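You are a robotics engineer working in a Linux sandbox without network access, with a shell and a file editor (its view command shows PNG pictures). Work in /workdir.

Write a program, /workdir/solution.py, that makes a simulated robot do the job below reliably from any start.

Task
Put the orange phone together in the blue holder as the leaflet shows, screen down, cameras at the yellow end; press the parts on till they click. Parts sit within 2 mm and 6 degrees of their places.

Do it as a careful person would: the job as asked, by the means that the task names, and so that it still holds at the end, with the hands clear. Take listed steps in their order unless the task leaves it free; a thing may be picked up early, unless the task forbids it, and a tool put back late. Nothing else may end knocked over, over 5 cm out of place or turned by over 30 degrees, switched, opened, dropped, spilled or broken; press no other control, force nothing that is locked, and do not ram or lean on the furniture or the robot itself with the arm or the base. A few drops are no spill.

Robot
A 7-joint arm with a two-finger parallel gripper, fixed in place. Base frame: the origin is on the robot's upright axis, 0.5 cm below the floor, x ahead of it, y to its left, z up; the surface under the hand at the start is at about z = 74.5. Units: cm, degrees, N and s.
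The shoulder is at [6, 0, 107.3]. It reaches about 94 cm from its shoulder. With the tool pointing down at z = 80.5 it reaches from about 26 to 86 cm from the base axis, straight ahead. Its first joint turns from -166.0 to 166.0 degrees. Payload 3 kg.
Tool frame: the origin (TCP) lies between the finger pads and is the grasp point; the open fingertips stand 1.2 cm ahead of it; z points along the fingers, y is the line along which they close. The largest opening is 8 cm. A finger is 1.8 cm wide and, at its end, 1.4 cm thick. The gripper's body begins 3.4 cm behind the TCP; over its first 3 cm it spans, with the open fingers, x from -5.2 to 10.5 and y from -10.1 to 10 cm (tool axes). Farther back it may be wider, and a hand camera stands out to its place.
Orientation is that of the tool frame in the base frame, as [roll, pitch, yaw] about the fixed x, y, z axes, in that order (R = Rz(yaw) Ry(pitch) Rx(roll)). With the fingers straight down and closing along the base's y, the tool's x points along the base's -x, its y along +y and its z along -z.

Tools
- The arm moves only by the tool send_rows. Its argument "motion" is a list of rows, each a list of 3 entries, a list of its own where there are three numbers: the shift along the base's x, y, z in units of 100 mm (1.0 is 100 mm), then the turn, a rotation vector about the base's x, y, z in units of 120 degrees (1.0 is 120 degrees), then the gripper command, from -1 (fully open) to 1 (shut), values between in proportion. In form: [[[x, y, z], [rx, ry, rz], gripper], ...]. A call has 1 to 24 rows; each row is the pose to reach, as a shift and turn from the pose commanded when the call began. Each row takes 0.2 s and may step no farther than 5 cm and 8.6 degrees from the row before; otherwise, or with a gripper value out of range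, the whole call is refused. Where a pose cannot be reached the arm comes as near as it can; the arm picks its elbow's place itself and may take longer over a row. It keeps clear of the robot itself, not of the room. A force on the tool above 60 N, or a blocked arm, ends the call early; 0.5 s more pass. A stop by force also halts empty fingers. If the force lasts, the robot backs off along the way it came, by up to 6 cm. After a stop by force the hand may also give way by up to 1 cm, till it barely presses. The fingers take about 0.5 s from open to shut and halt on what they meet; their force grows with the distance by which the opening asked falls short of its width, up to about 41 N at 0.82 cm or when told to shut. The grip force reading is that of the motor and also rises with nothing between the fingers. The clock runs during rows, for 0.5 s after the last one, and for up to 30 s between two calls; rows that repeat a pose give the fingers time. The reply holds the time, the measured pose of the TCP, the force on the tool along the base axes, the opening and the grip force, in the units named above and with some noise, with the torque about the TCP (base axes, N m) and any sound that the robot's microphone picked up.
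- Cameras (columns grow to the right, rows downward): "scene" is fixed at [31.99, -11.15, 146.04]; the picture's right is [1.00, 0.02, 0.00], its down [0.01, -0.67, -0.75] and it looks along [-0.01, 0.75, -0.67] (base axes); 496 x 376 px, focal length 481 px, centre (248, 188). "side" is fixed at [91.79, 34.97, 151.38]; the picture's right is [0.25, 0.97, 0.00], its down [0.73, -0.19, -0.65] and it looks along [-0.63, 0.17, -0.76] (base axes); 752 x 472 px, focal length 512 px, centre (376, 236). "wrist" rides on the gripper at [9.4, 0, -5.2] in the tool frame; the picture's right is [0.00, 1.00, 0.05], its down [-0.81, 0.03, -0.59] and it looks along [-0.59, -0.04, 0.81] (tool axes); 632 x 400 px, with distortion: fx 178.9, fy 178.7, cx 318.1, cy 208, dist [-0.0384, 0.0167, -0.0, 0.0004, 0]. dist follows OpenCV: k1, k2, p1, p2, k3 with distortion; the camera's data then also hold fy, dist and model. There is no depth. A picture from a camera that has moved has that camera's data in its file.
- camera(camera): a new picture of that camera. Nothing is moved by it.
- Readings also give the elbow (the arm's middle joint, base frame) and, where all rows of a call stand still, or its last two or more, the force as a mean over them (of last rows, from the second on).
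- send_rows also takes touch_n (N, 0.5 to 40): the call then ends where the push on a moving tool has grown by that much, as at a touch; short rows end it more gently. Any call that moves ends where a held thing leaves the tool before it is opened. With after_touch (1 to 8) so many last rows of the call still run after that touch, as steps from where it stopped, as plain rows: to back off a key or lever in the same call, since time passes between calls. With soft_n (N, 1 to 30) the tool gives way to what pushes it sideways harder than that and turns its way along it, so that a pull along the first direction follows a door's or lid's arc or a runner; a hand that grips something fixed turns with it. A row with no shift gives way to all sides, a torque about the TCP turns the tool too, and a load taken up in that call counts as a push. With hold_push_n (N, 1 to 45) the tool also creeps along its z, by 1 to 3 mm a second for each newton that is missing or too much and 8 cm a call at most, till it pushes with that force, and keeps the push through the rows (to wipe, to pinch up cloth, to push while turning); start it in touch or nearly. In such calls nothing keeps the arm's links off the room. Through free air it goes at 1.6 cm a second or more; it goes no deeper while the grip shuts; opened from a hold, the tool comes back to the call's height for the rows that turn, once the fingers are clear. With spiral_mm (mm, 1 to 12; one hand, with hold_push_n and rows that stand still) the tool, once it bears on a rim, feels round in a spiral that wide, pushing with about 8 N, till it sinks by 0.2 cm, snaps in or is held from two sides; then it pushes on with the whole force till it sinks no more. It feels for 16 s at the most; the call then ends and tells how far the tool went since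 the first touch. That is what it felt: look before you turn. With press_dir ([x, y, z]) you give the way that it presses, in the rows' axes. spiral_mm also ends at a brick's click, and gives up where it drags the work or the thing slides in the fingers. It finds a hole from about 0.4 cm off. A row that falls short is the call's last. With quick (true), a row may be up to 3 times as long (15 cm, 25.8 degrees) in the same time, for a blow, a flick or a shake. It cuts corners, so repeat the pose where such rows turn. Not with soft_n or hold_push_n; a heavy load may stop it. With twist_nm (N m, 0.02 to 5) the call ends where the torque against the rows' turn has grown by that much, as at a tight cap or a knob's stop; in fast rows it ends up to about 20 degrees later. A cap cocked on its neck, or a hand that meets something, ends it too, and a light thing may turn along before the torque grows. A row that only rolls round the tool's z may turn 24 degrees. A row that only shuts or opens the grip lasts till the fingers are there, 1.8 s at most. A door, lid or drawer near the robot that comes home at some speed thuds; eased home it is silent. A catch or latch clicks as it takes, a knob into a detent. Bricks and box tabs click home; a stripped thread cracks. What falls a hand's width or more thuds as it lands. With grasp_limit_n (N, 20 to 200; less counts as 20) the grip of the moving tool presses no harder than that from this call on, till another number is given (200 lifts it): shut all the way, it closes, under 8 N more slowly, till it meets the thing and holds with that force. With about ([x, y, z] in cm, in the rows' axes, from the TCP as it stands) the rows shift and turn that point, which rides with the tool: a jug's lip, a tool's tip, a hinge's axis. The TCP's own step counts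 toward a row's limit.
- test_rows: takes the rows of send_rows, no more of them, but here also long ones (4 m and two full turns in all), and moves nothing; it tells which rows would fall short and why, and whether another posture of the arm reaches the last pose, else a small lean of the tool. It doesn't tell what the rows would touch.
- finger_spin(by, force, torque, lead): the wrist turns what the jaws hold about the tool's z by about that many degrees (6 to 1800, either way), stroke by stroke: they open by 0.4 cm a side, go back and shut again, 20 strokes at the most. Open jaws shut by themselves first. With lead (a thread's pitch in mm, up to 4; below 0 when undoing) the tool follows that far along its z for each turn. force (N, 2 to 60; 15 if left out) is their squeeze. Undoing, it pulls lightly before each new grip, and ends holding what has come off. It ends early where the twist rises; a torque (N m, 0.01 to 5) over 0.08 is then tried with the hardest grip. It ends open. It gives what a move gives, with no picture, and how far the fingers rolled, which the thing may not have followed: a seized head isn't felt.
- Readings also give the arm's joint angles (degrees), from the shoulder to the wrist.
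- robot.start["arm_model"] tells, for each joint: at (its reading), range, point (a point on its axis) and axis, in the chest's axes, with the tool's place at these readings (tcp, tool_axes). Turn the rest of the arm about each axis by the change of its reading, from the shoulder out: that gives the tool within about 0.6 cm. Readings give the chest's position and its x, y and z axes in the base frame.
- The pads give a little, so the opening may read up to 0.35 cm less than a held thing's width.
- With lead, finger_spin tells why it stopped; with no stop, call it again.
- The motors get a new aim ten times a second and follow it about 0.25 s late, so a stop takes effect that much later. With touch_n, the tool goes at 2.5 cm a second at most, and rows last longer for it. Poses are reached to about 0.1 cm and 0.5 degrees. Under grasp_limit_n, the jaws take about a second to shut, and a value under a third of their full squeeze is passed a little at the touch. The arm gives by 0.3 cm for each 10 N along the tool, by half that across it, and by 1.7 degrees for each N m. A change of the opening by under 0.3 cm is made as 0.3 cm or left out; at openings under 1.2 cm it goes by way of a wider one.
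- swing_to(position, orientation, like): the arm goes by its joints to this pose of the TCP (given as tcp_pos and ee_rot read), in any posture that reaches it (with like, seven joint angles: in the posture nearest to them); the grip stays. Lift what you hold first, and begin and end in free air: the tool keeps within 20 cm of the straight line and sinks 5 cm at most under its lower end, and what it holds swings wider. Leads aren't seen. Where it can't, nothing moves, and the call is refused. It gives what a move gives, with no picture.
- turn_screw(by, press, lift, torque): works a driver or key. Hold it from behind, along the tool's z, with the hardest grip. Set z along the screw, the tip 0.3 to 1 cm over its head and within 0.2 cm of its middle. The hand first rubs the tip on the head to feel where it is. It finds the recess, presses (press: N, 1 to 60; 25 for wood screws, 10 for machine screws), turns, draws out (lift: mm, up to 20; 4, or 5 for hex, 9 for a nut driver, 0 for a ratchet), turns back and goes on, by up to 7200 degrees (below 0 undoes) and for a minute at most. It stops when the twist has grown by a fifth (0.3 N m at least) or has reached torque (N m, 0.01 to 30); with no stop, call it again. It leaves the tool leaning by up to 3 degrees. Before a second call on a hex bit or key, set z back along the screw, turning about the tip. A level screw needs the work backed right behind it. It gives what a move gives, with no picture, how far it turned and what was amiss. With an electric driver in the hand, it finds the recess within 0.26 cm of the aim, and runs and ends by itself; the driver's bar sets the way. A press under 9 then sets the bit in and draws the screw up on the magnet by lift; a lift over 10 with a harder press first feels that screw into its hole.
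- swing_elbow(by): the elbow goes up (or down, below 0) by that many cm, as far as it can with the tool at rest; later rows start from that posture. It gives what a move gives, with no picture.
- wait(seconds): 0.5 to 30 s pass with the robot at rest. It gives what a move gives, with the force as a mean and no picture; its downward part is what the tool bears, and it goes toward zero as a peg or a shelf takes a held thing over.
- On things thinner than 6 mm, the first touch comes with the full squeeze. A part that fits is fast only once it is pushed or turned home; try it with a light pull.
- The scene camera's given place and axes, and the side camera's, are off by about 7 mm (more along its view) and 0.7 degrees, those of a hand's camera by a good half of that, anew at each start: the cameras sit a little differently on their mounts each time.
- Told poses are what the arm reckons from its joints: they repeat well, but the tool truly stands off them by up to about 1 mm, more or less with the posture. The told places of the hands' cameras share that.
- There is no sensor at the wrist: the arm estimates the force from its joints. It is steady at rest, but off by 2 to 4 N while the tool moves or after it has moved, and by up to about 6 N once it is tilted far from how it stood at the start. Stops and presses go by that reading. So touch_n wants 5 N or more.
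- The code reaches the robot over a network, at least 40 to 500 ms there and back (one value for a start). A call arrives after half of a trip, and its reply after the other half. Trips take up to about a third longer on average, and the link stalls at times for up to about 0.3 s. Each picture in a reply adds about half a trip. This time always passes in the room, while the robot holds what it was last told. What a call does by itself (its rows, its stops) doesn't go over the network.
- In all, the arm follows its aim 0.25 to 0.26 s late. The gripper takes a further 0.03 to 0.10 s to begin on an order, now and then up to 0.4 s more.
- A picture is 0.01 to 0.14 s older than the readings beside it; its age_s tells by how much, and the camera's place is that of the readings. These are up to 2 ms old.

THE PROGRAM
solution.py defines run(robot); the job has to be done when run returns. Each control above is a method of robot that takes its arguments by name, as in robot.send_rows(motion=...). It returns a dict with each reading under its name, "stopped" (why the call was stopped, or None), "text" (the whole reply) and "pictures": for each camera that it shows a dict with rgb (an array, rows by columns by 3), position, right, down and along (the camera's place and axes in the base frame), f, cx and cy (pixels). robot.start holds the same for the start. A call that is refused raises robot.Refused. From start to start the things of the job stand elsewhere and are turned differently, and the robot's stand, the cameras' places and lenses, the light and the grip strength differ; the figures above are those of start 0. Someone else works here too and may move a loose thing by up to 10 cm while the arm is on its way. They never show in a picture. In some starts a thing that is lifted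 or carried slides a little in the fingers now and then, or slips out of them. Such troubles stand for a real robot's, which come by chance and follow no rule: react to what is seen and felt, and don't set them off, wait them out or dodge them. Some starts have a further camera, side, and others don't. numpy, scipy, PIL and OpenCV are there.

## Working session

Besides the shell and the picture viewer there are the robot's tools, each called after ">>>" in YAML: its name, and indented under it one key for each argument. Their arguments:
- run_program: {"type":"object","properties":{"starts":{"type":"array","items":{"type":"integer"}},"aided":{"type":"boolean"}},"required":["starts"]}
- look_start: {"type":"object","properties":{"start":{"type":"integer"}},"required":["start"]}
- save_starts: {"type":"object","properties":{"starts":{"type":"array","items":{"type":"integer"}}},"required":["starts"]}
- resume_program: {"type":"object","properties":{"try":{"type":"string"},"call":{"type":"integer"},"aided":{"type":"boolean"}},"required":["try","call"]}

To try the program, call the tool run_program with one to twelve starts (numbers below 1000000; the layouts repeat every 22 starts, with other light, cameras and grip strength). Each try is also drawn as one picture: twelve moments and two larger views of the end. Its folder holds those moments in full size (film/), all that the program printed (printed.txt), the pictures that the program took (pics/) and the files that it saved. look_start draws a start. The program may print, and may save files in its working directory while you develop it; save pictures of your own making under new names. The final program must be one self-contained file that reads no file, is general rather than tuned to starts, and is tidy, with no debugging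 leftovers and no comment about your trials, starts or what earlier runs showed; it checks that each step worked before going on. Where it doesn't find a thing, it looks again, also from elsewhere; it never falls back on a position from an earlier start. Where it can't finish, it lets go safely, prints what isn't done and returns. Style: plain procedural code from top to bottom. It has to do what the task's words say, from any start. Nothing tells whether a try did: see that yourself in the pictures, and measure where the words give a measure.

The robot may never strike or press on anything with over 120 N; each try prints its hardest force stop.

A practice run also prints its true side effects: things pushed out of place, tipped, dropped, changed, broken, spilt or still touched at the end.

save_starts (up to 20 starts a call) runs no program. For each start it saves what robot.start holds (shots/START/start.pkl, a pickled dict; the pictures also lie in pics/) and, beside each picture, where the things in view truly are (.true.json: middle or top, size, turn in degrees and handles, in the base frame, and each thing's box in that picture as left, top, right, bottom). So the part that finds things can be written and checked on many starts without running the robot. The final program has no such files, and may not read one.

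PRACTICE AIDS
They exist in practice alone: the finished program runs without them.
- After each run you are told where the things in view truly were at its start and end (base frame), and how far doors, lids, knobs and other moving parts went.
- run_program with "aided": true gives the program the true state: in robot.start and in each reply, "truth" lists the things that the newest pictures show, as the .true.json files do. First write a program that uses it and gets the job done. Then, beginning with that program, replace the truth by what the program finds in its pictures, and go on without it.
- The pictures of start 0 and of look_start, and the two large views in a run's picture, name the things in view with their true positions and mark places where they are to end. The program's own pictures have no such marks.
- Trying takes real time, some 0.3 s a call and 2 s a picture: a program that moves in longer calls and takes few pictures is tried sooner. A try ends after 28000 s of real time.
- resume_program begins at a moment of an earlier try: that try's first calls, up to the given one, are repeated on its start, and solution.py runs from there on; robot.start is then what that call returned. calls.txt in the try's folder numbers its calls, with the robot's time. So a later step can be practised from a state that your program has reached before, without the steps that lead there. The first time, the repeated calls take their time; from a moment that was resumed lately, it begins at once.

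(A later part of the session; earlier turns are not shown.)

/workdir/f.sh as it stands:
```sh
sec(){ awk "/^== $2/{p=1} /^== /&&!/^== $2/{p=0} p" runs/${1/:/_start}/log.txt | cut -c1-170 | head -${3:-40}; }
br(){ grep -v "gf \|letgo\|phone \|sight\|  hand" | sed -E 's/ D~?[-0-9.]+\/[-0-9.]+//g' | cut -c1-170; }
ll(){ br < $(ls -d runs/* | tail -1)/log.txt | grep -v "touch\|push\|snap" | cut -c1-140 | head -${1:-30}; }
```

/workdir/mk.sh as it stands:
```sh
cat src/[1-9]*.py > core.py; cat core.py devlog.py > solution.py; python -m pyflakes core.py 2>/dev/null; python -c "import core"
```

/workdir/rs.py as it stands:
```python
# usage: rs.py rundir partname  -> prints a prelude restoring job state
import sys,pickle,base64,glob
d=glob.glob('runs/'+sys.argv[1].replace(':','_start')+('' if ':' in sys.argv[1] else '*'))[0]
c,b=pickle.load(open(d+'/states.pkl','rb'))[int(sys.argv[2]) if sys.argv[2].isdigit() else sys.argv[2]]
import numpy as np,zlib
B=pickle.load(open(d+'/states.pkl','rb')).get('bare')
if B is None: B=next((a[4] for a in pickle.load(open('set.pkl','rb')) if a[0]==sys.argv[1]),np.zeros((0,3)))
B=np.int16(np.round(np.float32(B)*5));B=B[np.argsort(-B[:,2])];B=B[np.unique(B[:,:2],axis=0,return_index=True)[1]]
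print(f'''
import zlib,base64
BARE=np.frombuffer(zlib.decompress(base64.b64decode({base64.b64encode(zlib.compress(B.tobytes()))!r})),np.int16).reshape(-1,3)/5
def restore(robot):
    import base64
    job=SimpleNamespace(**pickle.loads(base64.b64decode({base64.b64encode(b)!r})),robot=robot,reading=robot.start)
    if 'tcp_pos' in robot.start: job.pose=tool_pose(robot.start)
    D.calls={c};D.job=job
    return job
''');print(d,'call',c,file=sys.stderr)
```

>>> resume_program:
  try: "065_start3006"
  call: 338
  aided: true

```text
start 3006: the program ran to its end; ended at 621 s after 79 calls; force stops 0; side effects: none; picture: runs/072_start3006/film.png
truly, at the start (base frame, cm): screen frame middle [73.4, 9.9, 75.4], turned -48.0 degrees; orange flex strip middle [38.4, 62.1, 75.3], turned -24.0 degrees; green main board middle [33.8, 68.7, 75.2], turned -56.0 degrees; blue charge board middle [30.6, 60.8, 75.3], turned -26.0 degrees; black earpiece middle [46.4, 64.7, 75.2], turned -12.0 degrees; silver memory module middle [42.1, 54.6, 75.2], turned 81.0 degrees; copper heat spreader middle [56.5, 59.8, 75.1], turned -9.0 degrees; large black camera middle [51.8, 62.4, 75.3], turned 145.0 degrees; small gold camera middle [49.3, 57.3, 75.3], turned -24.0 degrees; round vibration motor middle [54.9, 54.9, 75.2], turned -24.0 degrees; white loudspeaker middle [44.1, 60.0, 75.2], turned 74.0 degrees; yellow-edged battery middle [69.9, 19.7, 75.3], turned 129.0 degrees; charging coil middle [63.4, 14.4, 75.2], turned 158.0 degrees; orange back shell middle [59.9, 23.1, 75.4], turned -59.0 degrees; lens cover middle [46.9, 51.9, 75.2], turned -7.0 degrees; round fingerprint reader middle [52.5, 49.7, 75.2], turned -26.0 degrees
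truly, at the end (base frame, cm): screen frame middle [59.8, 41.2, 76.0], turned -55.0 degrees; orange flex strip middle [38.4, 62.1, 75.3], turned -24.0 degrees; green main board middle [63.1, 43.5, 76.1], turned -55.0 degrees; blue charge board middle [55.6, 38.3, 76.2], turned -55.0 degrees; black earpiece middle [46.4, 64.7, 75.2], turned -12.0 degrees; silver memory module middle [42.1, 54.6, 75.2], turned 81.0 degrees; copper heat spreader middle [56.5, 59.8, 75.1], turned -9.0 degrees; large black camera middle [51.8, 62.4, 75.3], turned 145.0 degrees; small gold camera middle [49.3, 57.3, 75.3], turned -24.0 degrees; round vibration motor middle [54.9, 54.9, 75.2], turned -24.0 degrees; white loudspeaker middle [44.1, 60.0, 75.2], turned 74.0 degrees; yellow-edged battery middle [69.9, 19.7, 75.3], turned 129.0 degrees; charging coil middle [63.4, 14.4, 75.2], turned 158.0 degrees; orange back shell middle [59.9, 23.1, 75.4], turned -59.0 degrees; lens cover middle [46.9, 51.9, 75.2], turned -7.0 degrees; round fingerprint reader middle [52.5, 49.7, 75.2], turned -26.0 degrees
```

```bash
cd /workdir && . ./f.sh; ll; sh mr.sh 065:3011 357
```

```text
== main board call 338 t 494.1 q3 0
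  loc 1  U0.03/0.18 U~1.04/0.79 (55.88 43.47 75.01) -59.3 tilt 37   T[55.9, 43.5] -59/36 z[73.5, 76.8]
  loc 2  U0.35/0.36 U~1.08/0.78 (55.93 43.50 75.02) -59.2 tilt 37   T[55.9, 43.5] -59/36 z[73.5, 76.8]
  take 360 off -0.5 -0.5 -0.5 open 4.03/4.18 lean 31 wrist -101
  loc 4  U1.18/0.85 U~1.17/0.85 (46.43 31.87 73.45) -54.5 tilt 0   T[46.5, 31.8] -55/0 z[73.5, 73.9]
  take 386 off -0.2 -0.1 0.3 open 5.02/5.13 lean 0 wrist -3
  seat main board: 1.26/0.79 0.1 -0.2 0.5 0.1 T 0.1 -0.2 0.0 0
cpu 30.443947718runs/065_start3011 call 357
```

>>> resume_program:
  try: "065_start3011"
  call: 357
  aided: true

```text
start 3011: the program ran to its end; ended at 743 s after 90 calls; force stops 0; side effects: none; picture: runs/073_start3011/film.png
truly, at the start (base frame, cm): screen frame middle [55.0, 51.9, 76.0], turned -18.0 degrees; orange flex strip middle [54.8, 12.2, 76.0], turned -83.0 degrees; green main board middle [57.6, 19.9, 75.8], turned -44.0 degrees; blue charge board middle [49.6, 17.2, 75.9], turned 98.0 degrees; black earpiece middle [62.3, 8.8, 75.9], turned -85.0 degrees; silver memory module middle [64.0, 3.4, 75.8], turned 130.0 degrees; copper heat spreader middle [65.5, -1.1, 75.8], turned 90.0 degrees; large black camera middle [60.4, -3.3, 75.9], turned -49.0 degrees; small gold camera middle [58.5, 1.9, 75.9], turned -73.0 degrees; round vibration motor middle [57.0, 6.9, 75.9], turned -96.0 degrees; white loudspeaker middle [51.5, 5.5, 75.9], turned -73.0 degrees; yellow-edged battery middle [51.1, 60.4, 75.9], turned -39.0 degrees; charging coil middle [44.7, 54.0, 75.8], turned -37.0 degrees; orange back shell middle [41.1, 64.0, 75.9], turned 158.0 degrees; lens cover middle [53.0, 0.1, 75.8], turned 115.0 degrees; round fingerprint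 reader middle [54.8, -5.0, 75.8], turned -72.0 degrees
truly, at the end (base frame, cm): screen frame middle [61.8, 35.3, 76.5], turned -75.0 degrees; orange flex strip middle [54.8, 12.2, 76.0], turned -83.0 degrees; green main board middle [65.6, 36.3, 76.7], turned -75.0 degrees; blue charge board middle [57.0, 34.1, 76.8], turned -75.0 degrees; black earpiece middle [62.3, 8.8, 75.9], turned -85.0 degrees; silver memory module middle [64.0, 3.4, 75.8], turned 130.0 degrees; copper heat spreader middle [65.5, -1.1, 75.8], turned 90.0 degrees; large black camera middle [60.4, -3.3, 75.9], turned -49.0 degrees; small gold camera middle [58.5, 1.9, 75.9], turned -73.0 degrees; round vibration motor middle [57.0, 6.9, 75.9], turned -96.0 degrees; white loudspeaker middle [51.5, 5.5, 75.9], turned -73.0 degrees; yellow-edged battery middle [51.1, 60.4, 75.9], turned -39.0 degrees; charging coil middle [44.7, 54.0, 75.8], turned -37.0 degrees; orange back shell middle [41.1, 64.0, 75.9], turned 158.0 degrees; lens cover middle [53.0, 0.1, 75.8], turned 115.0 degrees; round fingerprint reader middle [54.8, -5.0, 75.8], turned -72.0 degrees
```

```bash
cd /workdir && . ./f.sh; ll; sh mr.sh 065:3013 478
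```

```text
== main board call 357 t 596.6 q3 0
  loc 1  U0.10/0.20 U~0.97/0.76 (65.72 32.32 75.95) -70.3 tilt 40   T[65.7, 32.2] -70/41 z[74.0, 78.1]
  loc 2  U0.45/0.42 U~1.18/0.83 (65.70 32.31 75.97) -69.6 tilt 41   T[65.7, 32.2] -70/41 z[74.0, 78.1]
  take 383 off 0.1 -0.2 0.4 open 3.95/4.08 lean 32 wrist 78
  loc 4  U1.27/0.91 U~1.27/0.92 (44.05 27.37 74.09) -74.7 tilt 0   T[44.0, 27.4] -75/0 z[74.1, 74.5]
  take 411 off 0.8 -0.6 0.3 open 4.93/5.01 lean 0 wrist -21
  seat main board: 1.25/0.77 -0.3 0.4 0.6 0.3 T 0.0 -0.1 0.0 0
cpu 27.077013584runs/065_start3013 call 478
```

>>> resume_program:
  try: "065_start3013"
  call: 478
  aided: true

```text
start 3013: the program ran to its end; ended at 1684 s after 404 calls; force stops 0; side effects: none; picture: runs/074_start3013/film.png
truly, at the start (base frame, cm): screen frame middle [40.6, 56.5, 76.4], turned -43.0 degrees; orange flex strip middle [61.0, 28.7, 76.4], turned -60.0 degrees; green main board middle [62.0, 37.6, 76.2], turned 127.0 degrees; blue charge board middle [53.3, 32.0, 76.3], turned -83.0 degrees; black earpiece middle [68.9, 26.9, 76.3], turned 123.0 degrees; silver memory module middle [64.5, 10.2, 76.2], turned 39.0 degrees; copper heat spreader middle [74.7, 16.3, 76.2], turned 97.0 degrees; large black camera middle [70.0, 13.5, 76.3], turned -78.0 degrees; small gold camera middle [66.7, 18.6, 76.3], turned -60.0 degrees; round vibration motor middle [64.2, 23.8, 76.3], turned -69.0 degrees; white loudspeaker middle [58.9, 20.5, 76.3], turned -90.0 degrees; yellow-edged battery middle [44.5, 67.5, 76.3], turned -85.0 degrees; charging coil middle [35.4, 64.0, 76.2], turned -61.0 degrees; orange back shell middle [35.6, 75.5, 76.3], turned 109.0 degrees; lens cover middle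 [61.1, 15.5, 76.3], turned -44.0 degrees; round fingerprint reader middle [72.0, 21.6, 76.2], turned 137.0 degrees
truly, at the end (base frame, cm): screen frame middle [57.5, 48.0, 77.0], turned -56.0 degrees; orange flex strip middle [56.5, 47.3, 77.4], turned 124.0 degrees; green main board middle [61.1, 50.4, 77.2], turned -56.0 degrees; blue charge board middle [52.9, 44.9, 77.3], turned -57.0 degrees; black earpiece middle [68.9, 26.9, 76.3], turned 123.0 degrees; silver memory module middle [64.5, 10.2, 76.2], turned 39.0 degrees; copper heat spreader middle [74.7, 16.3, 76.2], turned 97.0 degrees; large black camera middle [70.0, 13.5, 76.3], turned -78.0 degrees; small gold camera middle [66.7, 18.6, 76.3], turned -60.0 degrees; round vibration motor middle [64.2, 23.8, 76.3], turned -69.0 degrees; white loudspeaker middle [58.9, 20.5, 76.3], turned -90.0 degrees; yellow-edged battery middle [44.2, 67.7, 76.3], turned -86.0 degrees; charging coil middle [35.1, 64.4, 76.2], turned -62.0 degrees; orange back shell middle [35.4, 75.8, 76.3], turned 109.0 degrees; lens cover middle [61.1, 15.5, 76.3], turned -44.0 degrees; round fingerprint reader middle [72.0, 21.6, 76.2], turned 137.0 degrees
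```

```bash
cd /workdir && . ./f.sh; ll 200 | awk '!/ loc /{if(p)print p;p="";print;next}{p=$0}' | head -40
```

```text
== flex strip call 478 t 822.0 q3 0
  loc 46  U0.27/0.31 y-0.16/-0.18 U~0.50/0.31 (31.04 76.20 76.39) -24.2 tilt 71   T[61.0, 29.8] -60/83 z[74.9, 76.3]
  take 637 off -0.0 0.5 0.1 open 0.54/0.75 lean 21 wrist 182
  loc 94  U0.17/0.32 y0.29/0.27 U~0.24/0.31 (44.81 80.88 74.92) 19.8 tilt 90   T[45.5, 39.4] -161/81 z[74.3, 75.6]
  SWING 809 (42.63 34.03 102.30) -136.9 [115.6, -15.4, -70.6, 131.5, -17.8, 54.8, 13.0] [45.3, -4.8, -2.3, 131.6, -0.4, 53.3, 0.2]
  take 817 off -0.2 -0.1 0.4 open 0.51/0.75 lean 27 wrist 68
  loc 99  U0.50/0.55 y0.28/0.26 U~1.27/0.95 (40.38 39.84 74.39) 20.8 tilt 3   T[40.3, 39.8] -160/0 z[74.3, 75.1]
  take 841 off 0.1 0.5 -0.2 open 1.16/1.14 lean 3 wrist 58
  loc 101  U1.21/0.91 y-0.04/-0.07 (56.56 47.33 76.93) -56.4 tilt 0 miss 0.3 0.5 -1.1 -0.2  T[56.5, 47.3] 124/0 z[77.0, 77.7]
cpu 268.599082887
```

```bash
cd /workdir && sh mk.sh && cat inject.py >> solution.py && rm -rf runs/06[6-9]*/pics runs/07*/pics runs/065*/pics; df -h . | tail -1
```

```text
/dev/vda        252G   14G   68G  17% /
```

>>> run_program:
  starts: [3015,3016,3017,3018,3019,3020,3021,3022,3023]
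  aided: true

```text
start 3015: the program ran to its end; ended at 4958 s after 2925 calls; force stops 1, the hardest at 62 N; side effects: none; picture: runs/075_start3015/film.png
truly, at the start (base frame, cm): screen frame middle [64.8, 5.9, 75.2], turned -82.0 degrees; orange flex strip middle [51.4, 39.6, 75.1], turned 99.0 degrees; green main board middle [47.6, 32.5, 75.0], turned -108.0 degrees; blue charge board middle [57.1, 34.7, 75.1], turned 101.0 degrees; black earpiece middle [44.8, 43.7, 75.0], turned 99.0 degrees; silver memory module middle [43.9, 48.9, 75.0], turned 99.0 degrees; copper heat spreader middle [43.1, 53.9, 74.9], turned -81.0 degrees; large black camera middle [54.8, 56.2, 75.1], turned 111.0 degrees; small gold camera middle [49.7, 49.9, 75.1], turned 99.0 degrees; round vibration motor middle [48.8, 55.1, 75.0], turned 99.0 degrees; white loudspeaker middle [56.4, 45.6, 75.0], turned 99.0 degrees; yellow-edged battery middle [62.0, -6.1, 75.1], turned 98.0 degrees; charging coil middle [71.3, -5.4, 75.0], turned -71.0 degrees; orange back shell middle [67.3, -15.5, 75.2], turned -79.0 degrees; lens cover middle [55.5, 51.4, 75.0], turned 116.0 degrees; round fingerprint reader middle [50.7, 44.7, 75.0], turned -75.0 degrees
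truly, at the end (base frame, cm): screen frame middle [51.6, 15.6, 74.1], turned -91.0 degrees; orange flex strip middle [50.5, 15.6, 74.3], turned 89.0 degrees; green main board middle [55.9, 15.5, 74.4], turned -91.0 degrees; blue charge board middle [46.1, 15.7, 74.0], turned -91.0 degrees; black earpiece middle [57.0, 13.8, 74.8], turned 89.0 degrees; silver memory module middle [55.3, 14.1, 74.7], turned 89.0 degrees; copper heat spreader middle [55.4, 16.6, 74.7], turned -91.0 degrees; large black camera middle [57.1, 17.2, 75.0], turned 89.0 degrees; small gold camera middle [57.1, 15.6, 74.9], turned 89.0 degrees; round vibration motor middle [45.9, 17.2, 74.2], turned -170.0 degrees; white loudspeaker middle [45.8, 14.1, 74.2], turned 89.0 degrees; yellow-edged battery middle [50.4, 15.6, 74.3], turned -91.0 degrees; charging coil middle [50.4, 15.6, 74.5], turned -91.0 degrees; orange back shell middle [65.4, 21.8, 76.0], turned 91.0 degrees; lens cover middle [55.5, 51.4, 75.0], turned 116.0 degrees; round fingerprint reader middle [50.7, 44.7, 75.0], turned -75.0 degrees
screen frame: DROP 1/16
charge board: DROP 11/19
charge board: it is not in the fingers
charge board: DROP 12/15
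main board: DROP 12/26
main board: it is not in the fingers
flex strip: DROP 24/29
earpiece: DROP 52/57
earpiece: DROP 2/24
memory module: DROP 2/65
heat spreader: DROP 56/61
heat spreader: DROP 10/24
heat spreader: the fingers met something beside it
large camera: DROP 3/40
small camera: DROP 5/37
loudspeaker: DROP 3/32
vibration motor: DROP 3/36
vibration motor: DROP 32/36
vibration motor: it is not in the fingers
vibration motor: it is not in the fingers
vibration motor: it is not in the fingers
vibration motor: it is not in the fingers
vibration motor: it is not in the fingers
vibration motor: it is not in the fingers
vibration motor: it is not in the fingers
battery: DROP 9/43
charging coil: DROP 6/35
back shell: DROP 36/39
back shell: the fingers met something beside it
back shell: the fingers met something beside it
back shell: the fingers met something beside it
back shell: it did not click
back shell: it did not click
back shell: it did not click
back shell: it did not click
back shell: it did not click
back shell: it did not click
back shell: it did not click
back shell: it did not click
back shell: it did not click
back shell: it did not click
back shell: it is not in the fingers
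back shell: it does not lie in its seat
back shell: it does not lie in its seat
back shell: it does not lie in its seat
back shell: it does not lie in its seat
back shell: it does not lie in its seat
back shell: it does not lie in its seat
back shell: it does not lie in its seat
back shell: it does not lie in its seat
back shell: it does not lie in its seat
back shell: it does not lie in its seat
back shell: it does not lie in its seat
back shell: it does not lie in its seat
Not done: the back shell could not be put in. Parts not in the phone: back shell, fingerprint reader, lens cover.

start 3016: the program ran to its end; ended at 2339 s after 1200 calls; force stops 0; side effects: none; picture: runs/075_start3016/film.png
truly, at the start (base frame, cm): screen frame middle [67.1, 11.6, 76.4], turned -86.0 degrees; orange flex strip middle [56.3, 44.4, 76.4], turned 80.0 degrees; green main board middle [50.0, 38.5, 76.2], turned 74.0 degrees; blue charge board middle [59.3, 37.5, 76.3], turned -74.0 degrees; black earpiece middle [51.7, 51.1, 76.2], turned 80.0 degrees; silver memory module middle [52.7, 56.9, 76.2], turned 80.0 degrees; copper heat spreader middle [54.3, 62.9, 76.1], turned -104.0 degrees; large black camera middle [57.3, 50.1, 76.3], turned 80.0 degrees; small gold camera middle [58.4, 55.9, 76.3], turned 80.0 degrees; round vibration motor middle [59.5, 61.7, 76.2], turned 80.0 degrees; white loudspeaker middle [63.0, 49.0, 76.3], turned 80.0 degrees; yellow-edged battery middle [67.3, -1.3, 76.3], turned -101.0 degrees; charging coil middle [77.2, 2.1, 76.2], turned 141.0 degrees; orange back shell middle [73.9, -11.1, 76.4], turned -57.0 degrees; lens cover middle [63.6, 54.9, 76.2], turned 69.0 degrees; round fingerprint reader middle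 [65.0, 60.9, 76.2], turned 64.0 degrees
truly, at the end (base frame, cm): screen frame middle [70.1, 28.7, 77.1], turned -76.0 degrees; orange flex strip middle [68.8, 31.9, 75.5], turned 102.0 degrees; green main board middle [74.4, 29.7, 77.2], turned -76.0 degrees; blue charge board middle [64.6, 27.3, 77.3], turned -76.0 degrees; black earpiece middle [51.6, 51.1, 76.2], turned 79.0 degrees; silver memory module middle [52.7, 56.9, 76.2], turned 79.0 degrees; copper heat spreader middle [54.2, 62.9, 76.1], turned -105.0 degrees; large black camera middle [57.3, 50.0, 76.3], turned 79.0 degrees; small gold camera middle [58.3, 55.9, 76.3], turned 79.0 degrees; round vibration motor middle [59.4, 61.7, 76.2], turned 79.0 degrees; white loudspeaker middle [62.9, 49.0, 76.3], turned 79.0 degrees; yellow-edged battery middle [67.3, -1.3, 76.3], turned -101.0 degrees; charging coil middle [77.2, 2.1, 76.2], turned 141.0 degrees; orange back shell middle [73.9, -11.1, 76.4], turned -57.0 degrees; lens cover middle [63.5, 54.9, 76.2], turned 69.0 degrees; round fingerprint reader middle [64.9, 60.8, 76.2], turned 64.0 degrees
screen frame: DROP 10/18
screen frame: it is not in the fingers
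charge board: DROP 3/14
charge board: it is not in the fingers
main board: DROP 11/28
main board: DROP 13/17
main board: it is not in the fingers
flex strip: DROP 12/23
flex strip: DROP 13/14
Not done: lost. Parts not in the phone: flex strip, earpiece, memory module, heat spreader, large camera, small camera, loudspeaker, vibration motor, battery, charging coil, back shell, fingerprint reader, lens cover.

start 3017: the program ran to its end; ended at 3348 s after 2009 calls; force stops 0; side effects: none; picture: runs/075_start3017/film.png
truly, at the start (base frame, cm): screen frame middle [30.6, 70.3, 75.3], turned -66.0 degrees; orange flex strip middle [62.1, 44.2, 75.5], turned 150.0 degrees; green main board middle [60.8, 52.3, 75.3], turned 120.0 degrees; blue charge board middle [54.6, 46.1, 75.4], turned -37.0 degrees; black earpiece middle [70.4, 44.2, 75.4], turned 138.0 degrees; silver memory module middle [74.5, 40.0, 75.3], turned -44.0 degrees; copper heat spreader middle [78.9, 35.7, 75.3], turned 118.0 degrees; large black camera middle [66.3, 40.1, 75.4], turned -46.0 degrees; small gold camera middle [70.2, 27.4, 75.4], turned -68.0 degrees; round vibration motor middle [74.5, 31.5, 75.4], turned -46.0 degrees; white loudspeaker middle [62.3, 36.5, 75.4], turned 135.0 degrees; yellow-edged battery middle [29.5, 79.3, 75.2], turned -59.0 degrees; charging coil middle [21.8, 74.7, 75.1], turned 118.0 degrees; orange back shell middle [20.2, 84.2, 75.3], turned 136.0 degrees; lens cover middle [66.0, 31.5, 75.4], turned -50.0 degrees; round fingerprint reader middle [70.4, 35.8, 75.3], turned -59.0 degrees
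truly, at the end (base frame, cm): screen frame middle [47.4, 60.7, 75.9], turned -51.0 degrees; orange flex strip middle [46.6, 60.0, 76.2], turned 129.0 degrees; green main board middle [50.5, 63.1, 76.0], turned -51.0 degrees; blue charge board middle [43.5, 57.6, 76.1], turned -51.0 degrees; black earpiece middle [52.3, 62.7, 76.3], turned 130.0 degrees; silver memory module middle [51.0, 61.8, 76.3], turned 129.0 degrees; copper heat spreader middle [49.5, 63.6, 76.2], turned 128.0 degrees; large black camera middle [50.4, 65.1, 76.4], turned -141.0 degrees; small gold camera middle [51.3, 64.0, 76.4], turned -140.0 degrees; round vibration motor middle [42.5, 58.5, 76.3], turned -35.0 degrees; white loudspeaker middle [44.3, 56.3, 76.3], turned 129.0 degrees; yellow-edged battery middle [46.6, 60.0, 76.2], turned -51.0 degrees; charging coil middle [46.6, 60.0, 76.4], turned 129.0 degrees; orange back shell middle [47.4, 60.7, 76.3], turned -51.0 degrees; lens cover middle [50.8, 64.6, 76.9], turned -51.0 degrees; round fingerprint reader middle [49.2, 62.1, 76.9], turned -73.0 degrees
screen frame: DROP 20/21
charge board: DROP 6/16
main board: DROP 15/17
flex strip: DROP 22/22
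flex strip: DROP 0/1
earpiece: DROP 3/27
earpiece: it is not in the fingers
memory module: DROP 9/36
heat spreader: DROP 9/60
heat spreader: the fingers met something beside it
large camera: DROP 59/61
small camera: DROP 57/57
small camera: it is not in the fingers
small camera: it is not in the fingers
small camera: DROP 1/28
small camera: it is not in the fingers
loudspeaker: DROP 11/32
vibration motor: it is not in the fingers
battery: DROP 36/45
charging coil: DROP 10/38
back shell: DROP 21/52
fingerprint reader: DROP 43/50
lens cover: DROP 47/50

start 3018: the program ran to its end; ended at 4044 s after 1539 calls; force stops 0; side effects: none; picture: runs/075_start3018/film.png
truly, at the start (base frame, cm): screen frame middle [58.6, -2.4, 75.9], turned 82.0 degrees; orange flex strip middle [59.4, 31.1, 75.9], turned -105.0 degrees; green main board middle [53.7, 26.1, 75.7], turned 91.0 degrees; blue charge board middle [63.2, 24.5, 75.8], turned 82.0 degrees; black earpiece middle [54.8, 37.9, 75.8], turned 80.0 degrees; silver memory module middle [68.7, 47.2, 75.7], turned -97.0 degrees; copper heat spreader middle [57.0, 49.4, 75.7], turned 66.0 degrees; large black camera middle [60.4, 37.1, 75.8], turned 65.0 degrees; white loudspeaker middle [66.7, 36.0, 75.8], turned 99.0 degrees; yellow-edged battery middle [53.5, -11.4, 75.8], turned 60.0 degrees; charging coil middle [61.9, -12.1, 75.8], turned 87.0 degrees; orange back shell middle [54.5, -20.6, 75.9], turned 81.0 degrees; lens cover middle [67.4, 41.2, 75.8], turned 98.0 degrees; round fingerprint reader middle [55.8, 43.5, 75.7], turned -100.0 degrees
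truly, at the end (base frame, cm): screen frame middle [59.9, 5.1, 74.6], turned -93.0 degrees; orange flex strip middle [59.4, 31.1, 75.9], turned -105.0 degrees; green main board middle [53.7, 26.1, 75.7], turned 91.0 degrees; blue charge board middle [63.2, 24.5, 75.8], turned 82.0 degrees; black earpiece middle [54.8, 37.9, 75.8], turned 80.0 degrees; silver memory module middle [68.7, 47.2, 75.7], turned -97.0 degrees; copper heat spreader middle [57.0, 49.4, 75.7], turned 66.0 degrees; large black camera middle [60.4, 37.1, 75.8], turned 65.0 degrees; small gold camera middle [61.7, 42.4, 75.8], turned 80.0 degrees; white loudspeaker middle [66.7, 36.0, 75.8], turned 99.0 degrees; yellow-edged battery middle [53.5, -11.4, 75.8], turned 60.0 degrees; charging coil middle [61.9, -12.1, 75.8], turned 87.0 degrees; orange back shell middle [54.5, -20.6, 75.9], turned 81.0 degrees; lens cover middle [67.4, 41.2, 75.8], turned 98.0 degrees; round fingerprint reader middle [55.8, 43.5, 75.7], turned -100.0 degrees; housing parts rest middle [57.3, -11.7, 75.2], turned 82.0 degrees
screen frame: DROP 14/18
screen frame: the fingers met something beside it
screen frame: the fingers met something beside it
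screen frame: the fingers met something beside it
screen frame: the fingers met something beside it
screen frame: the fingers met something beside it
screen frame: the fingers met something beside it
screen frame: the fingers met something beside it
screen frame: the fingers met something beside it
screen frame: the fingers met something beside it
screen frame: the fingers met something beside it
screen frame: the fingers met something beside it
screen frame: the fingers met something beside it
screen frame: the fingers met something beside it
screen frame: the fingers met something beside it
screen frame: the fingers met something beside it
screen frame: the fingers met something beside it
screen frame: the fingers met something beside it
screen frame: the fingers met something beside it
screen frame: the fingers met something beside it
screen frame: the fingers met something beside it
screen frame: the fingers met something beside it
Not done: the screen frame could not be put in. Parts not in the phone: screen frame, charge board, main board, flex strip, earpiece, memory module, heat spreader, large camera, small camera, loudspeaker, vibration motor, battery, charging coil, back shell, fingerprint reader, lens cover.

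start 3019: the program ran to its end; ended at 1594 s after 671 calls; force stops 0; side effects: none; picture: runs/075_start3019/film.png
truly, at the start (base frame, cm): screen frame middle [68.2, 10.4, 75.1], turned -99.0 degrees; orange flex strip middle [55.1, -18.6, 75.0], turned -72.0 degrees; green main board middle [57.8, -10.6, 74.8], turned -71.0 degrees; blue charge board middle [48.2, -13.7, 74.9], turned -82.0 degrees; black earpiece middle [62.9, -22.0, 74.9], turned 113.0 degrees; silver memory module middle [64.8, -27.6, 74.8], turned 98.0 degrees; copper heat spreader middle [66.2, -33.0, 74.8], turned -72.0 degrees; large black camera middle [60.6, -35.1, 74.9], turned 141.0 degrees; small gold camera middle [54.3, -36.4, 74.9], turned 124.0 degrees; round vibration motor middle [56.6, -23.7, 74.9], turned 84.0 degrees; white loudspeaker middle [51.1, -26.2, 74.9], turned -71.0 degrees; yellow-edged battery middle [73.6, 19.1, 75.0], turned -73.0 degrees; charging coil middle [65.0, 20.4, 74.9], turned 81.0 degrees; orange back shell middle [69.5, 30.2, 75.0], turned 68.0 degrees; lens cover middle [52.8, -31.0, 74.8], turned 102.0 degrees; round fingerprint reader middle [58.5, -29.6, 74.8], turned 91.0 degrees
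truly, at the end (base frame, cm): screen frame middle [67.6, 0.5, 75.7], turned -100.0 degrees; orange flex strip middle [55.1, -18.6, 75.0], turned -72.0 degrees; green main board middle [57.8, -10.6, 74.8], turned -71.0 degrees; blue charge board middle [49.9, -12.2, 74.5], turned -77.0 degrees; black earpiece middle [62.9, -22.0, 74.9], turned 113.0 degrees; silver memory module middle [64.8, -27.6, 74.8], turned 98.0 degrees; copper heat spreader middle [66.2, -33.0, 74.8], turned -72.0 degrees; large black camera middle [60.6, -35.1, 74.9], turned 141.0 degrees; small gold camera middle [54.3, -36.4, 74.9], turned 124.0 degrees; round vibration motor middle [56.6, -23.7, 74.9], turned 84.0 degrees; white loudspeaker middle [51.1, -26.2, 74.9], turned -71.0 degrees; yellow-edged battery middle [73.6, 19.1, 75.0], turned -73.0 degrees; charging coil middle [65.0, 20.4, 74.9], turned 81.0 degrees; orange back shell middle [69.5, 30.2, 75.0], turned 68.0 degrees; lens cover middle [52.8, -31.0, 74.8], turned 102.0 degrees; round fingerprint reader middle [58.5, -29.6, 74.8], turned 91.0 degrees
screen frame: DROP 10/10
charge board: DROP 4/23
Not done: lost. Parts not in the phone: charge board, main board, flex strip, earpiece, memory module, heat spreader, large camera, small camera, loudspeaker, vibration motor, battery, charging coil, back shell, fingerprint reader, lens cover.

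start 3020: the program ran to its end; ended at 15885 s after 9453 calls; force stops 5, the hardest at 82 N; side effects: ph rest r was pushed out of place; picture: runs/075_start3020/film.png
truly, at the start (base frame, cm): screen frame middle [30.4, 73.6, 76.5], turned -31.0 degrees; orange flex strip middle [51.1, 50.1, 76.5], turned -33.0 degrees; green main board middle [47.7, 57.6, 76.3], turned -51.0 degrees; blue charge board middle [43.0, 49.6, 76.4], turned -65.0 degrees; black earpiece middle [59.1, 51.4, 76.4], turned -22.0 degrees; silver memory module middle [63.7, 48.4, 76.3], turned -33.0 degrees; copper heat spreader middle [69.1, 45.3, 76.3], turned -41.0 degrees; large black camera middle [62.6, 36.4, 76.4], turned 157.0 degrees; small gold camera middle [60.8, 43.9, 76.4], turned -33.0 degrees; round vibration motor middle [65.5, 40.5, 76.3], turned -52.0 degrees; white loudspeaker middle [52.9, 42.4, 76.4], turned -33.0 degrees; yellow-edged battery middle [21.2, 81.8, 76.4], turned 138.0 degrees; charging coil middle [16.6, 73.3, 76.3], turned -6.0 degrees; orange back shell middle [9.6, 81.5, 76.4], turned -44.0 degrees; lens cover middle [57.4, 39.4, 76.3], turned 145.0 degrees; round fingerprint reader middle [55.8, 47.0, 76.3], turned -51.0 degrees
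truly, at the end (base frame, cm): screen frame middle [43.3, 70.6, 77.1], turned -40.0 degrees; orange flex strip middle [42.6, 69.8, 77.4], turned -40.0 degrees; green main board middle [46.0, 73.9, 77.2], turned -40.0 degrees; blue charge board middle [39.8, 66.5, 77.3], turned -40.0 degrees; black earpiece middle [48.1, 73.8, 77.6], turned -43.0 degrees; silver memory module middle [46.8, 72.6, 77.5], turned -40.0 degrees; copper heat spreader middle [44.9, 74.3, 77.5], turned 140.0 degrees; small gold camera middle [50.3, 71.3, 74.8], turned 141.0 degrees; white loudspeaker middle [40.8, 65.3, 77.6], turned -38.0 degrees; yellow-edged battery middle [30.2, 55.4, 76.9], turned -46.0 degrees; charging coil middle [14.9, 71.4, 76.3], turned -16.0 degrees; orange back shell middle [7.0, 77.9, 76.4], turned -35.0 degrees; lens cover middle [31.9, 40.3, 75.5], turned 77.0 degrees; round fingerprint reader middle [38.6, 67.6, 77.6], turned -92.0 degrees; module rest middle [32.3, 51.5, 75.8], turned -64.0 degrees; housing parts rest middle [16.8, 75.4, 75.7], turned -15.0 degrees
beside it
small camera: the fingers met something beside it
small camera: it is not in the fingers
small camera: the fingers met something beside it
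small camera: the fingers met something beside it
small camera: the fingers met something beside it
small camera: the fingers met something beside it
small camera: the fingers met something beside it
small camera: it is not in the fingers
small camera: the fingers met something beside it
small camera: the fingers met something beside it
small camera: the fingers met something beside it
small camera: the fingers met something beside it
small camera: it is not in the fingers
small camera: the fingers met something beside it
small camera: the fingers met something beside it
FAILED small camera the small camera could not be put in
loudspeaker: DROP 29/35
loudspeaker: the fingers met something beside it
loudspeaker: the hand was stopped on its way
loudspeaker: the fingers met something beside it
re-pressed loudspeaker 1 None
vibration motor: the fingers met something beside it
vibration motor: the fingers met something beside it
vibration motor: the fingers met something beside it
vibration motor: the fingers met something beside it
vibration motor: DROP 4/6
vibration motor: DROP 4/13
vibration motor: it did not click
vibration motor: the fingers met something beside it
vibration motor: the fingers met something beside it
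vibration motor: it is not in the fingers
vibration motor: the fingers met something beside it
vibration motor: it is not in the fingers
vibration motor: the fingers met something beside it
vibration motor: it is out of reach
vibration motor: the fingers met something beside it
vibration motor: the fingers met something beside it
vibration motor: the fingers met something beside it
vibration motor: the fingers met something beside it
vibration motor: the fingers met something beside it
vibration motor: the fingers met something beside it
vibration motor: it did not click
vibration motor: it did not click
vibration motor: it did not click
vibration motor: it is not in the fingers
vibration motor: it is not in the fingers
FAILED vibration motor the vibration motor could not be put in
re-pressed vibration motor 1 None
flex strip: it lies beside its seat
battery: the fingers met something beside it
battery: DROP 26/29
battery: it lies beside its seat
battery: the fingers met something beside it
Not done: lost. Parts not in the phone: battery, charging coil, back shell, fingerprint reader, lens cover.

start 3021: the program ran to its end; ended at 2935 s after 1781 calls; force stops 2, the hardest at 60 N; side effects: none; picture: runs/075_start3021/film.png
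truly, at the start (base frame, cm): screen frame middle [23.5, 60.3, 76.7], turned 138.0 degrees; orange flex strip middle [52.8, 43.4, 76.6], turned -78.0 degrees; green main board middle [56.9, 51.4, 76.4], turned 70.0 degrees; blue charge board middle [46.4, 49.2, 76.5], turned 136.0 degrees; black earpiece middle [60.2, 38.9, 76.4], turned 85.0 degrees; silver memory module middle [61.2, 33.0, 76.4], turned -78.0 degrees; copper heat spreader middle [62.1, 27.0, 76.3], turned 107.0 degrees; large black camera middle [50.7, 24.8, 76.5], turned -75.0 degrees; small gold camera middle [55.4, 31.8, 76.5], turned -78.0 degrees; round vibration motor middle [56.7, 25.8, 76.4], turned -78.0 degrees; white loudspeaker middle [48.2, 36.4, 76.4], turned -78.0 degrees; yellow-edged battery middle [16.1, 70.8, 76.6], turned -31.0 degrees; charging coil middle [11.0, 61.9, 76.5], turned 139.0 degrees; orange back shell middle [3.8, 70.8, 76.7], turned -33.0 degrees; lens cover middle [49.0, 30.3, 76.4], turned 119.0 degrees; round fingerprint reader middle [53.9, 37.7, 76.4], turned -69.0 degrees
truly, at the end (base frame, cm): screen frame middle [37.1, 60.2, 77.4], turned -41.0 degrees; orange flex strip middle [36.3, 59.3, 77.7], turned 139.0 degrees; green main board middle [40.1, 63.6, 77.5], turned -41.0 degrees; blue charge board middle [33.3, 55.9, 77.6], turned -41.0 degrees; black earpiece middle [42.2, 63.4, 77.9], turned 139.0 degrees; silver memory module middle [40.8, 62.2, 77.8], turned -40.0 degrees; copper heat spreader middle [38.8, 64.0, 77.8], turned 138.0 degrees; large black camera middle [39.6, 65.7, 77.9], turned -41.0 degrees; small gold camera middle [40.8, 64.6, 77.9], turned 139.0 degrees; white loudspeaker middle [34.3, 54.6, 77.9], turned -41.0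 degrees; yellow-edged battery middle [36.3, 59.3, 77.7], turned -41.0 degrees; charging coil middle [36.3, 59.3, 77.9], turned 139.0 degrees; orange back shell middle [34.3, 62.8, 77.0], turned -42.0 degrees; lens cover middle [49.0, 30.2, 76.4], turned 120.0 degrees; round fingerprint reader middle [53.9, 37.6, 76.4], turned -68.0 degrees; leaflet middle [57.1, 77.7, 86.9], turned -35.0 degrees
screen frame: DROP 14/14
charge board: DROP 16/19
charge board: it is not in the fingers
main board: DROP 2/24
flex strip: DROP 6/31
flex strip: DROP 9/23
flex strip: it lies beside its seat
flex strip: it lies beside its seat
earpiece: DROP 8/32
earpiece: DROP 4/26
memory module: DROP 38/38
heat spreader: DROP 4/50
large camera: DROP 4/51
small camera: DROP 41/42
small camera: DROP 23/25
loudspeaker: DROP 8/24
loudspeaker: DROP 13/18
vibration motor: DROP 48/55
vibration motor: DROP 8/8
battery: DROP 32/33
charging coil: DROP 10/26
charging coil: the fingers met something beside it
charging coil: DROP 12/21
back shell: DROP 38/38
Not done: lost. Parts not in the phone: back shell, fingerprint reader, lens cover.

start 3022: the program ran to its end; ended at 8756 s after 5467 calls; force stops 1, the hardest at 60 N; side effects: ph rest r was pushed out of place; picture: runs/075_start3022/film.png
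truly, at the start (base frame, cm): screen frame middle [23.2, 64.9, 76.6], turned 101.0 degrees; orange flex strip middle [53.1, 43.4, 76.7], turned -59.0 degrees; green main board middle [53.9, 51.0, 76.5], turned -47.0 degrees; blue charge board middle [45.9, 46.2, 76.6], turned 109.0 degrees; black earpiece middle [60.5, 41.9, 76.6], turned -59.0 degrees; silver memory module middle [63.3, 37.6, 76.5], turned -56.0 degrees; copper heat spreader middle [66.3, 32.9, 76.5], turned -77.0 degrees; large black camera middle [55.7, 39.0, 76.6], turned -59.0 degrees; small gold camera middle [56.6, 27.0, 76.6], turned 110.0 degrees; round vibration motor middle [61.1, 30.1, 76.6], turned 121.0 degrees; white loudspeaker middle [51.0, 36.1, 76.6], turned -59.0 degrees; yellow-edged battery middle [25.8, 74.1, 76.5], turned 87.0 degrees; charging coil middle [17.4, 71.2, 76.4], turned -83.0 degrees; orange back shell middle [18.1, 81.8, 76.5], turned 93.0 degrees; lens cover middle [54.1, 31.4, 76.6], turned -31.0 degrees; round fingerprint reader middle [58.5, 34.3, 76.6], turned 110.0 degrees
truly, at the end (base frame, cm): screen frame middle [39.3, 58.3, 77.1], turned -47.0 degrees; orange flex strip middle [38.6, 57.7, 77.5], turned -47.0 degrees; green main board middle [42.2, 61.0, 77.3], turned -48.0 degrees; blue charge board middle [35.6, 54.9, 77.4], turned -47.0 degrees; silver memory module middle [42.8, 59.8, 77.5], turned -47.0 degrees; copper heat spreader middle [41.2, 61.5, 77.5], turned -48.0 degrees; large black camera middle [57.2, 59.0, 75.0], turned 177.0 degrees; white loudspeaker middle [36.4, 53.7, 77.6], turned 133.0 degrees; yellow-edged battery middle [38.6, 57.6, 77.4], turned -47.0 degrees; charging coil middle [38.6, 57.6, 77.6], turned -47.0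 degrees; orange back shell middle [39.3, 58.3, 77.5], turned -47.0 degrees; lens cover middle [42.4, 62.5, 78.2], turned -49.0 degrees; round fingerprint reader middle [43.4, 57.1, 75.6], turned 73.0 degrees; leaflet middle [58.4, 75.8, 88.9], turned -45.0 degrees; housing parts rest middle [22.1, 72.7, 75.8], turned -72.0 degrees; module rest middle [27.1, 41.5, 75.9], turned 9.0 degrees
screen frame: DROP 7/18
charge board: DROP 6/22
charge board: DROP 7/15
main board: DROP 15/16
flex strip: DROP 21/21
earpiece: DROP 6/33
earpiece: the fingers met something beside it
earpiece: DROP 43/48
earpiece: it is not in the fingers
memory module: DROP 8/41
heat spreader: DROP 33/52
large camera: DROP 41/42
FAILED large camera lost
small camera: DROP 35/50
loudspeaker: DROP 27/27
vibration motor: DROP 55/58
battery: DROP 18/23
charging coil: DROP 28/29
back shell: DROP 43/53
back shell: DROP 9/20
fingerprint reader: DROP 8/49
fingerprint reader: DROP 40/42
fingerprint reader: the fingers met something beside it
fingerprint reader: the fingers met something beside it
fingerprint reader: the fingers met something beside it
fingerprint reader: the fingers met something beside it
fingerprint reader: the fingers met something beside it
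fingerprint reader: the fingers met something beside it
fingerprint reader: the fingers met something beside it
fingerprint reader: the fingers met something beside it
fingerprint reader: the fingers met something beside it
fingerprint reader: the fingers met something beside it
fingerprint reader: the fingers met something beside it
fingerprint reader: the fingers met something beside it
fingerprint reader: the fingers met something beside it
fingerprint reader: the fingers met something beside it
fingerprint reader: it is not in the fingers
fingerprint reader: the fingers met something beside it
fingerprint reader: the fingers met something beside it
fingerprint reader: the fingers met something beside it
fingerprint reader: the fingers met something beside it
fingerprint reader: the fingers met something beside it
fingerprint reader: the fingers met something beside it
FAILED fingerprint reader the fingerprint reader could not be put in
lens cover: DROP 13/35
lens cover: the fingers met something beside it
lens cover: it did not click
lens cover: it did not click
lens cover: it did not click
lens cover: it did not click
lens cover: it did not click
lens cover: it did not click
lens cover: it did not click
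lens cover: it did not click

start 3023: the program ran to its end; ended at 4533 s after 2953 calls; force stops 3, the hardest at 103 N; side effects: none; picture: runs/075_start3023/film.png
truly, at the start (base frame, cm): screen frame middle [15.0, 69.7, 75.6], turned 138.0 degrees; orange flex strip middle [43.8, 57.9, 75.4], turned -40.0 degrees; green main board middle [42.1, 65.3, 75.2], turned 144.0 degrees; blue charge board middle [36.6, 59.1, 75.3], turned 144.0 degrees; black earpiece middle [51.3, 58.7, 75.3], turned -40.0 degrees; silver memory module middle [44.5, 50.6, 75.2], turned 131.0 degrees; copper heat spreader middle [59.6, 51.8, 75.2], turned -40.0 degrees; large black camera middle [47.8, 54.6, 75.4], turned -40.0 degrees; small gold camera middle [52.0, 51.1, 75.4], turned -40.0 degrees; round vibration motor middle [56.1, 47.4, 75.3], turned -11.0 degrees; white loudspeaker middle [55.4, 54.8, 75.3], turned 145.0 degrees; yellow-edged battery middle [9.7, 78.3, 75.5], turned -33.0 degrees; charging coil middle [3.7, 70.7, 75.4], turned 146.0 degrees; orange back shell middle [-1.8, 82.1, 75.5], turned -24.0 degrees; lens cover middle [48.7, 46.7, 75.3], turned 122.0 degrees; round fingerprint reader middle [52.6, 43.2, 75.2], turned 146.0 degrees
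truly, at the end (base frame, cm): screen frame middle [30.6, 70.6, 76.2], turned -38.0 degrees; orange flex strip middle [29.8, 69.7, 76.6], turned -38.0 degrees; green main board middle [33.3, 74.2, 76.4], turned -38.0 degrees; blue charge board middle [27.0, 66.1, 76.5], turned -38.0 degrees; silver memory module middle [34.2, 72.9, 76.7], turned 143.0 degrees; copper heat spreader middle [32.1, 74.5, 76.7], turned -39.0 degrees; large black camera middle [32.7, 76.3, 76.8], turned -38.0 degrees; white loudspeaker middle [28.2, 64.9, 76.8], turned 142.0 degrees; yellow-edged battery middle [29.8, 69.7, 76.6], turned -38.0 degrees; charging coil middle [29.8, 69.7, 76.8], turned 142.0 degrees; orange back shell middle [30.6, 70.6, 76.7], turned -38.0 degrees; lens cover middle [33.4, 75.9, 77.4], turned 142.0 degrees; round fingerprint reader middle [32.2, 72.7, 77.4], turned -160.0 degrees; leaflet middle [51.4, 83.1, 86.0], turned -34.0 degrees; module rest middle [47.5, 54.9, 74.2], turned -40.0 degrees; housing parts rest middle [6.8, 74.9, 74.7], turned -35.0 degrees
screen frame: DROP 9/16
screen frame: DROP 3/35
charge board: DROP 3/22
charge board: DROP 17/21
main board: DROP 15/22
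flex strip: DROP 15/20
earpiece: DROP 27/28
earpiece: the fingers met something beside it
earpiece: DROP 25/25
earpiece: it is not in the fingers
memory module: DROP 25/28
heat spreader: DROP 44/44
heat spreader: it is not in the fingers
large camera: DROP 27/32
large camera: the fingers met something beside it
large camera: the fingers met something beside it
large camera: the fingers met something beside it
large camera: the fingers met something beside it
large camera: the fingers met something beside it
large camera: the fingers met something beside it
small camera: it is not in the fingers
loudspeaker: DROP 39/42
vibration motor: DROP 54/61
vibration motor: it is not in the fingers
vibration motor: it is not in the fingers
vibration motor: it is not in the fingers
vibration motor: it is not in the fingers
battery: DROP 24/25
charging coil: DROP 21/27
back shell: DROP 4/45
fingerprint reader: DROP 3/63
lens cover: DROP 6/40
lens cover: DROP 3/35
```

```bash
cd /workdir && ls && wc -l src/*.py && cat mk.sh && cat f.sh
```

```text
H.pkl
HP.pkl
a.py
an.py
b.py
ba.py
bare.pkl
cal8.pkl
core.py
dev.py
devlog.py
e1.py
ev.py
ev_a.pkl
evs.py
ex1.py
ex2.py
ex3.py
exl.py
exl2.py
exlib.py
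f.sh
fin.py
fin2.py
flex.pkl
inject.py
ld.py
log.txt
meas.py
mk.sh
mkset.py
mont.py
mr.sh
p.py
pics
rs.py
runs
set.pkl
shots
show.py
sl.py
sm.py
so.py
solution.py
src
src_v1
src_v2
src_v3
src_v4
start0
sub.py
t1.py
t10.py
t11.py
t12.py
t13.py
t14.py
t15.py
t16.py
t17.py
t18.py
t19.py
t2.py
t20.py
t21.py
t22.py
t23.py
t24.py
t25.py
t26.py
t27.py
t28.py
t29.py
t3.py
t30.py
t31.py
t32.py
t33.py
t34.py
t35.py
t36.py
t37.py
t38.py
t39.py
t4.py
t40.py
t41.py
t42.py
t43.py
t44.py
t45.py
t46.py
t47.py
t48.py
t49.py
t5.py
t50.py
t6.py
t60.py
t61.py
t62.py
t63.py
t64.py
t7.py
t8.py
t9.py
tilt.pkl
tr.py
v
  131 src/1_head.py
   79 src/2_parts.py
   60 src/3_geom.py
  469 src/4_vision.py
  244 src/5_motion.py
  167 src/6_setup.py
  814 src/7_work.py
 1964 total
cat src/[1-9]*.py > core.py; cat core.py devlog.py > solution.py; python -m pyflakes core.py 2>/dev/null; python -c "import core"
sec(){ awk "/^== $2/{p=1} /^== /&&!/^== $2/{p=0} p" runs/${1/:/_start}/log.txt | cut -c1-170 | head -${3:-40}; }
br(){ grep -v "gf \|letgo\|phone \|sight\|  hand" | sed -E 's/ D~?[-0-9.]+\/[-0-9.]+//g' | cut -c1-170; }
ll(){ br < $(ls -d runs/* | tail -1)/log.txt | grep -v "touch\|push\|snap" | cut -c1-140 | head -${1:-30}; }
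```

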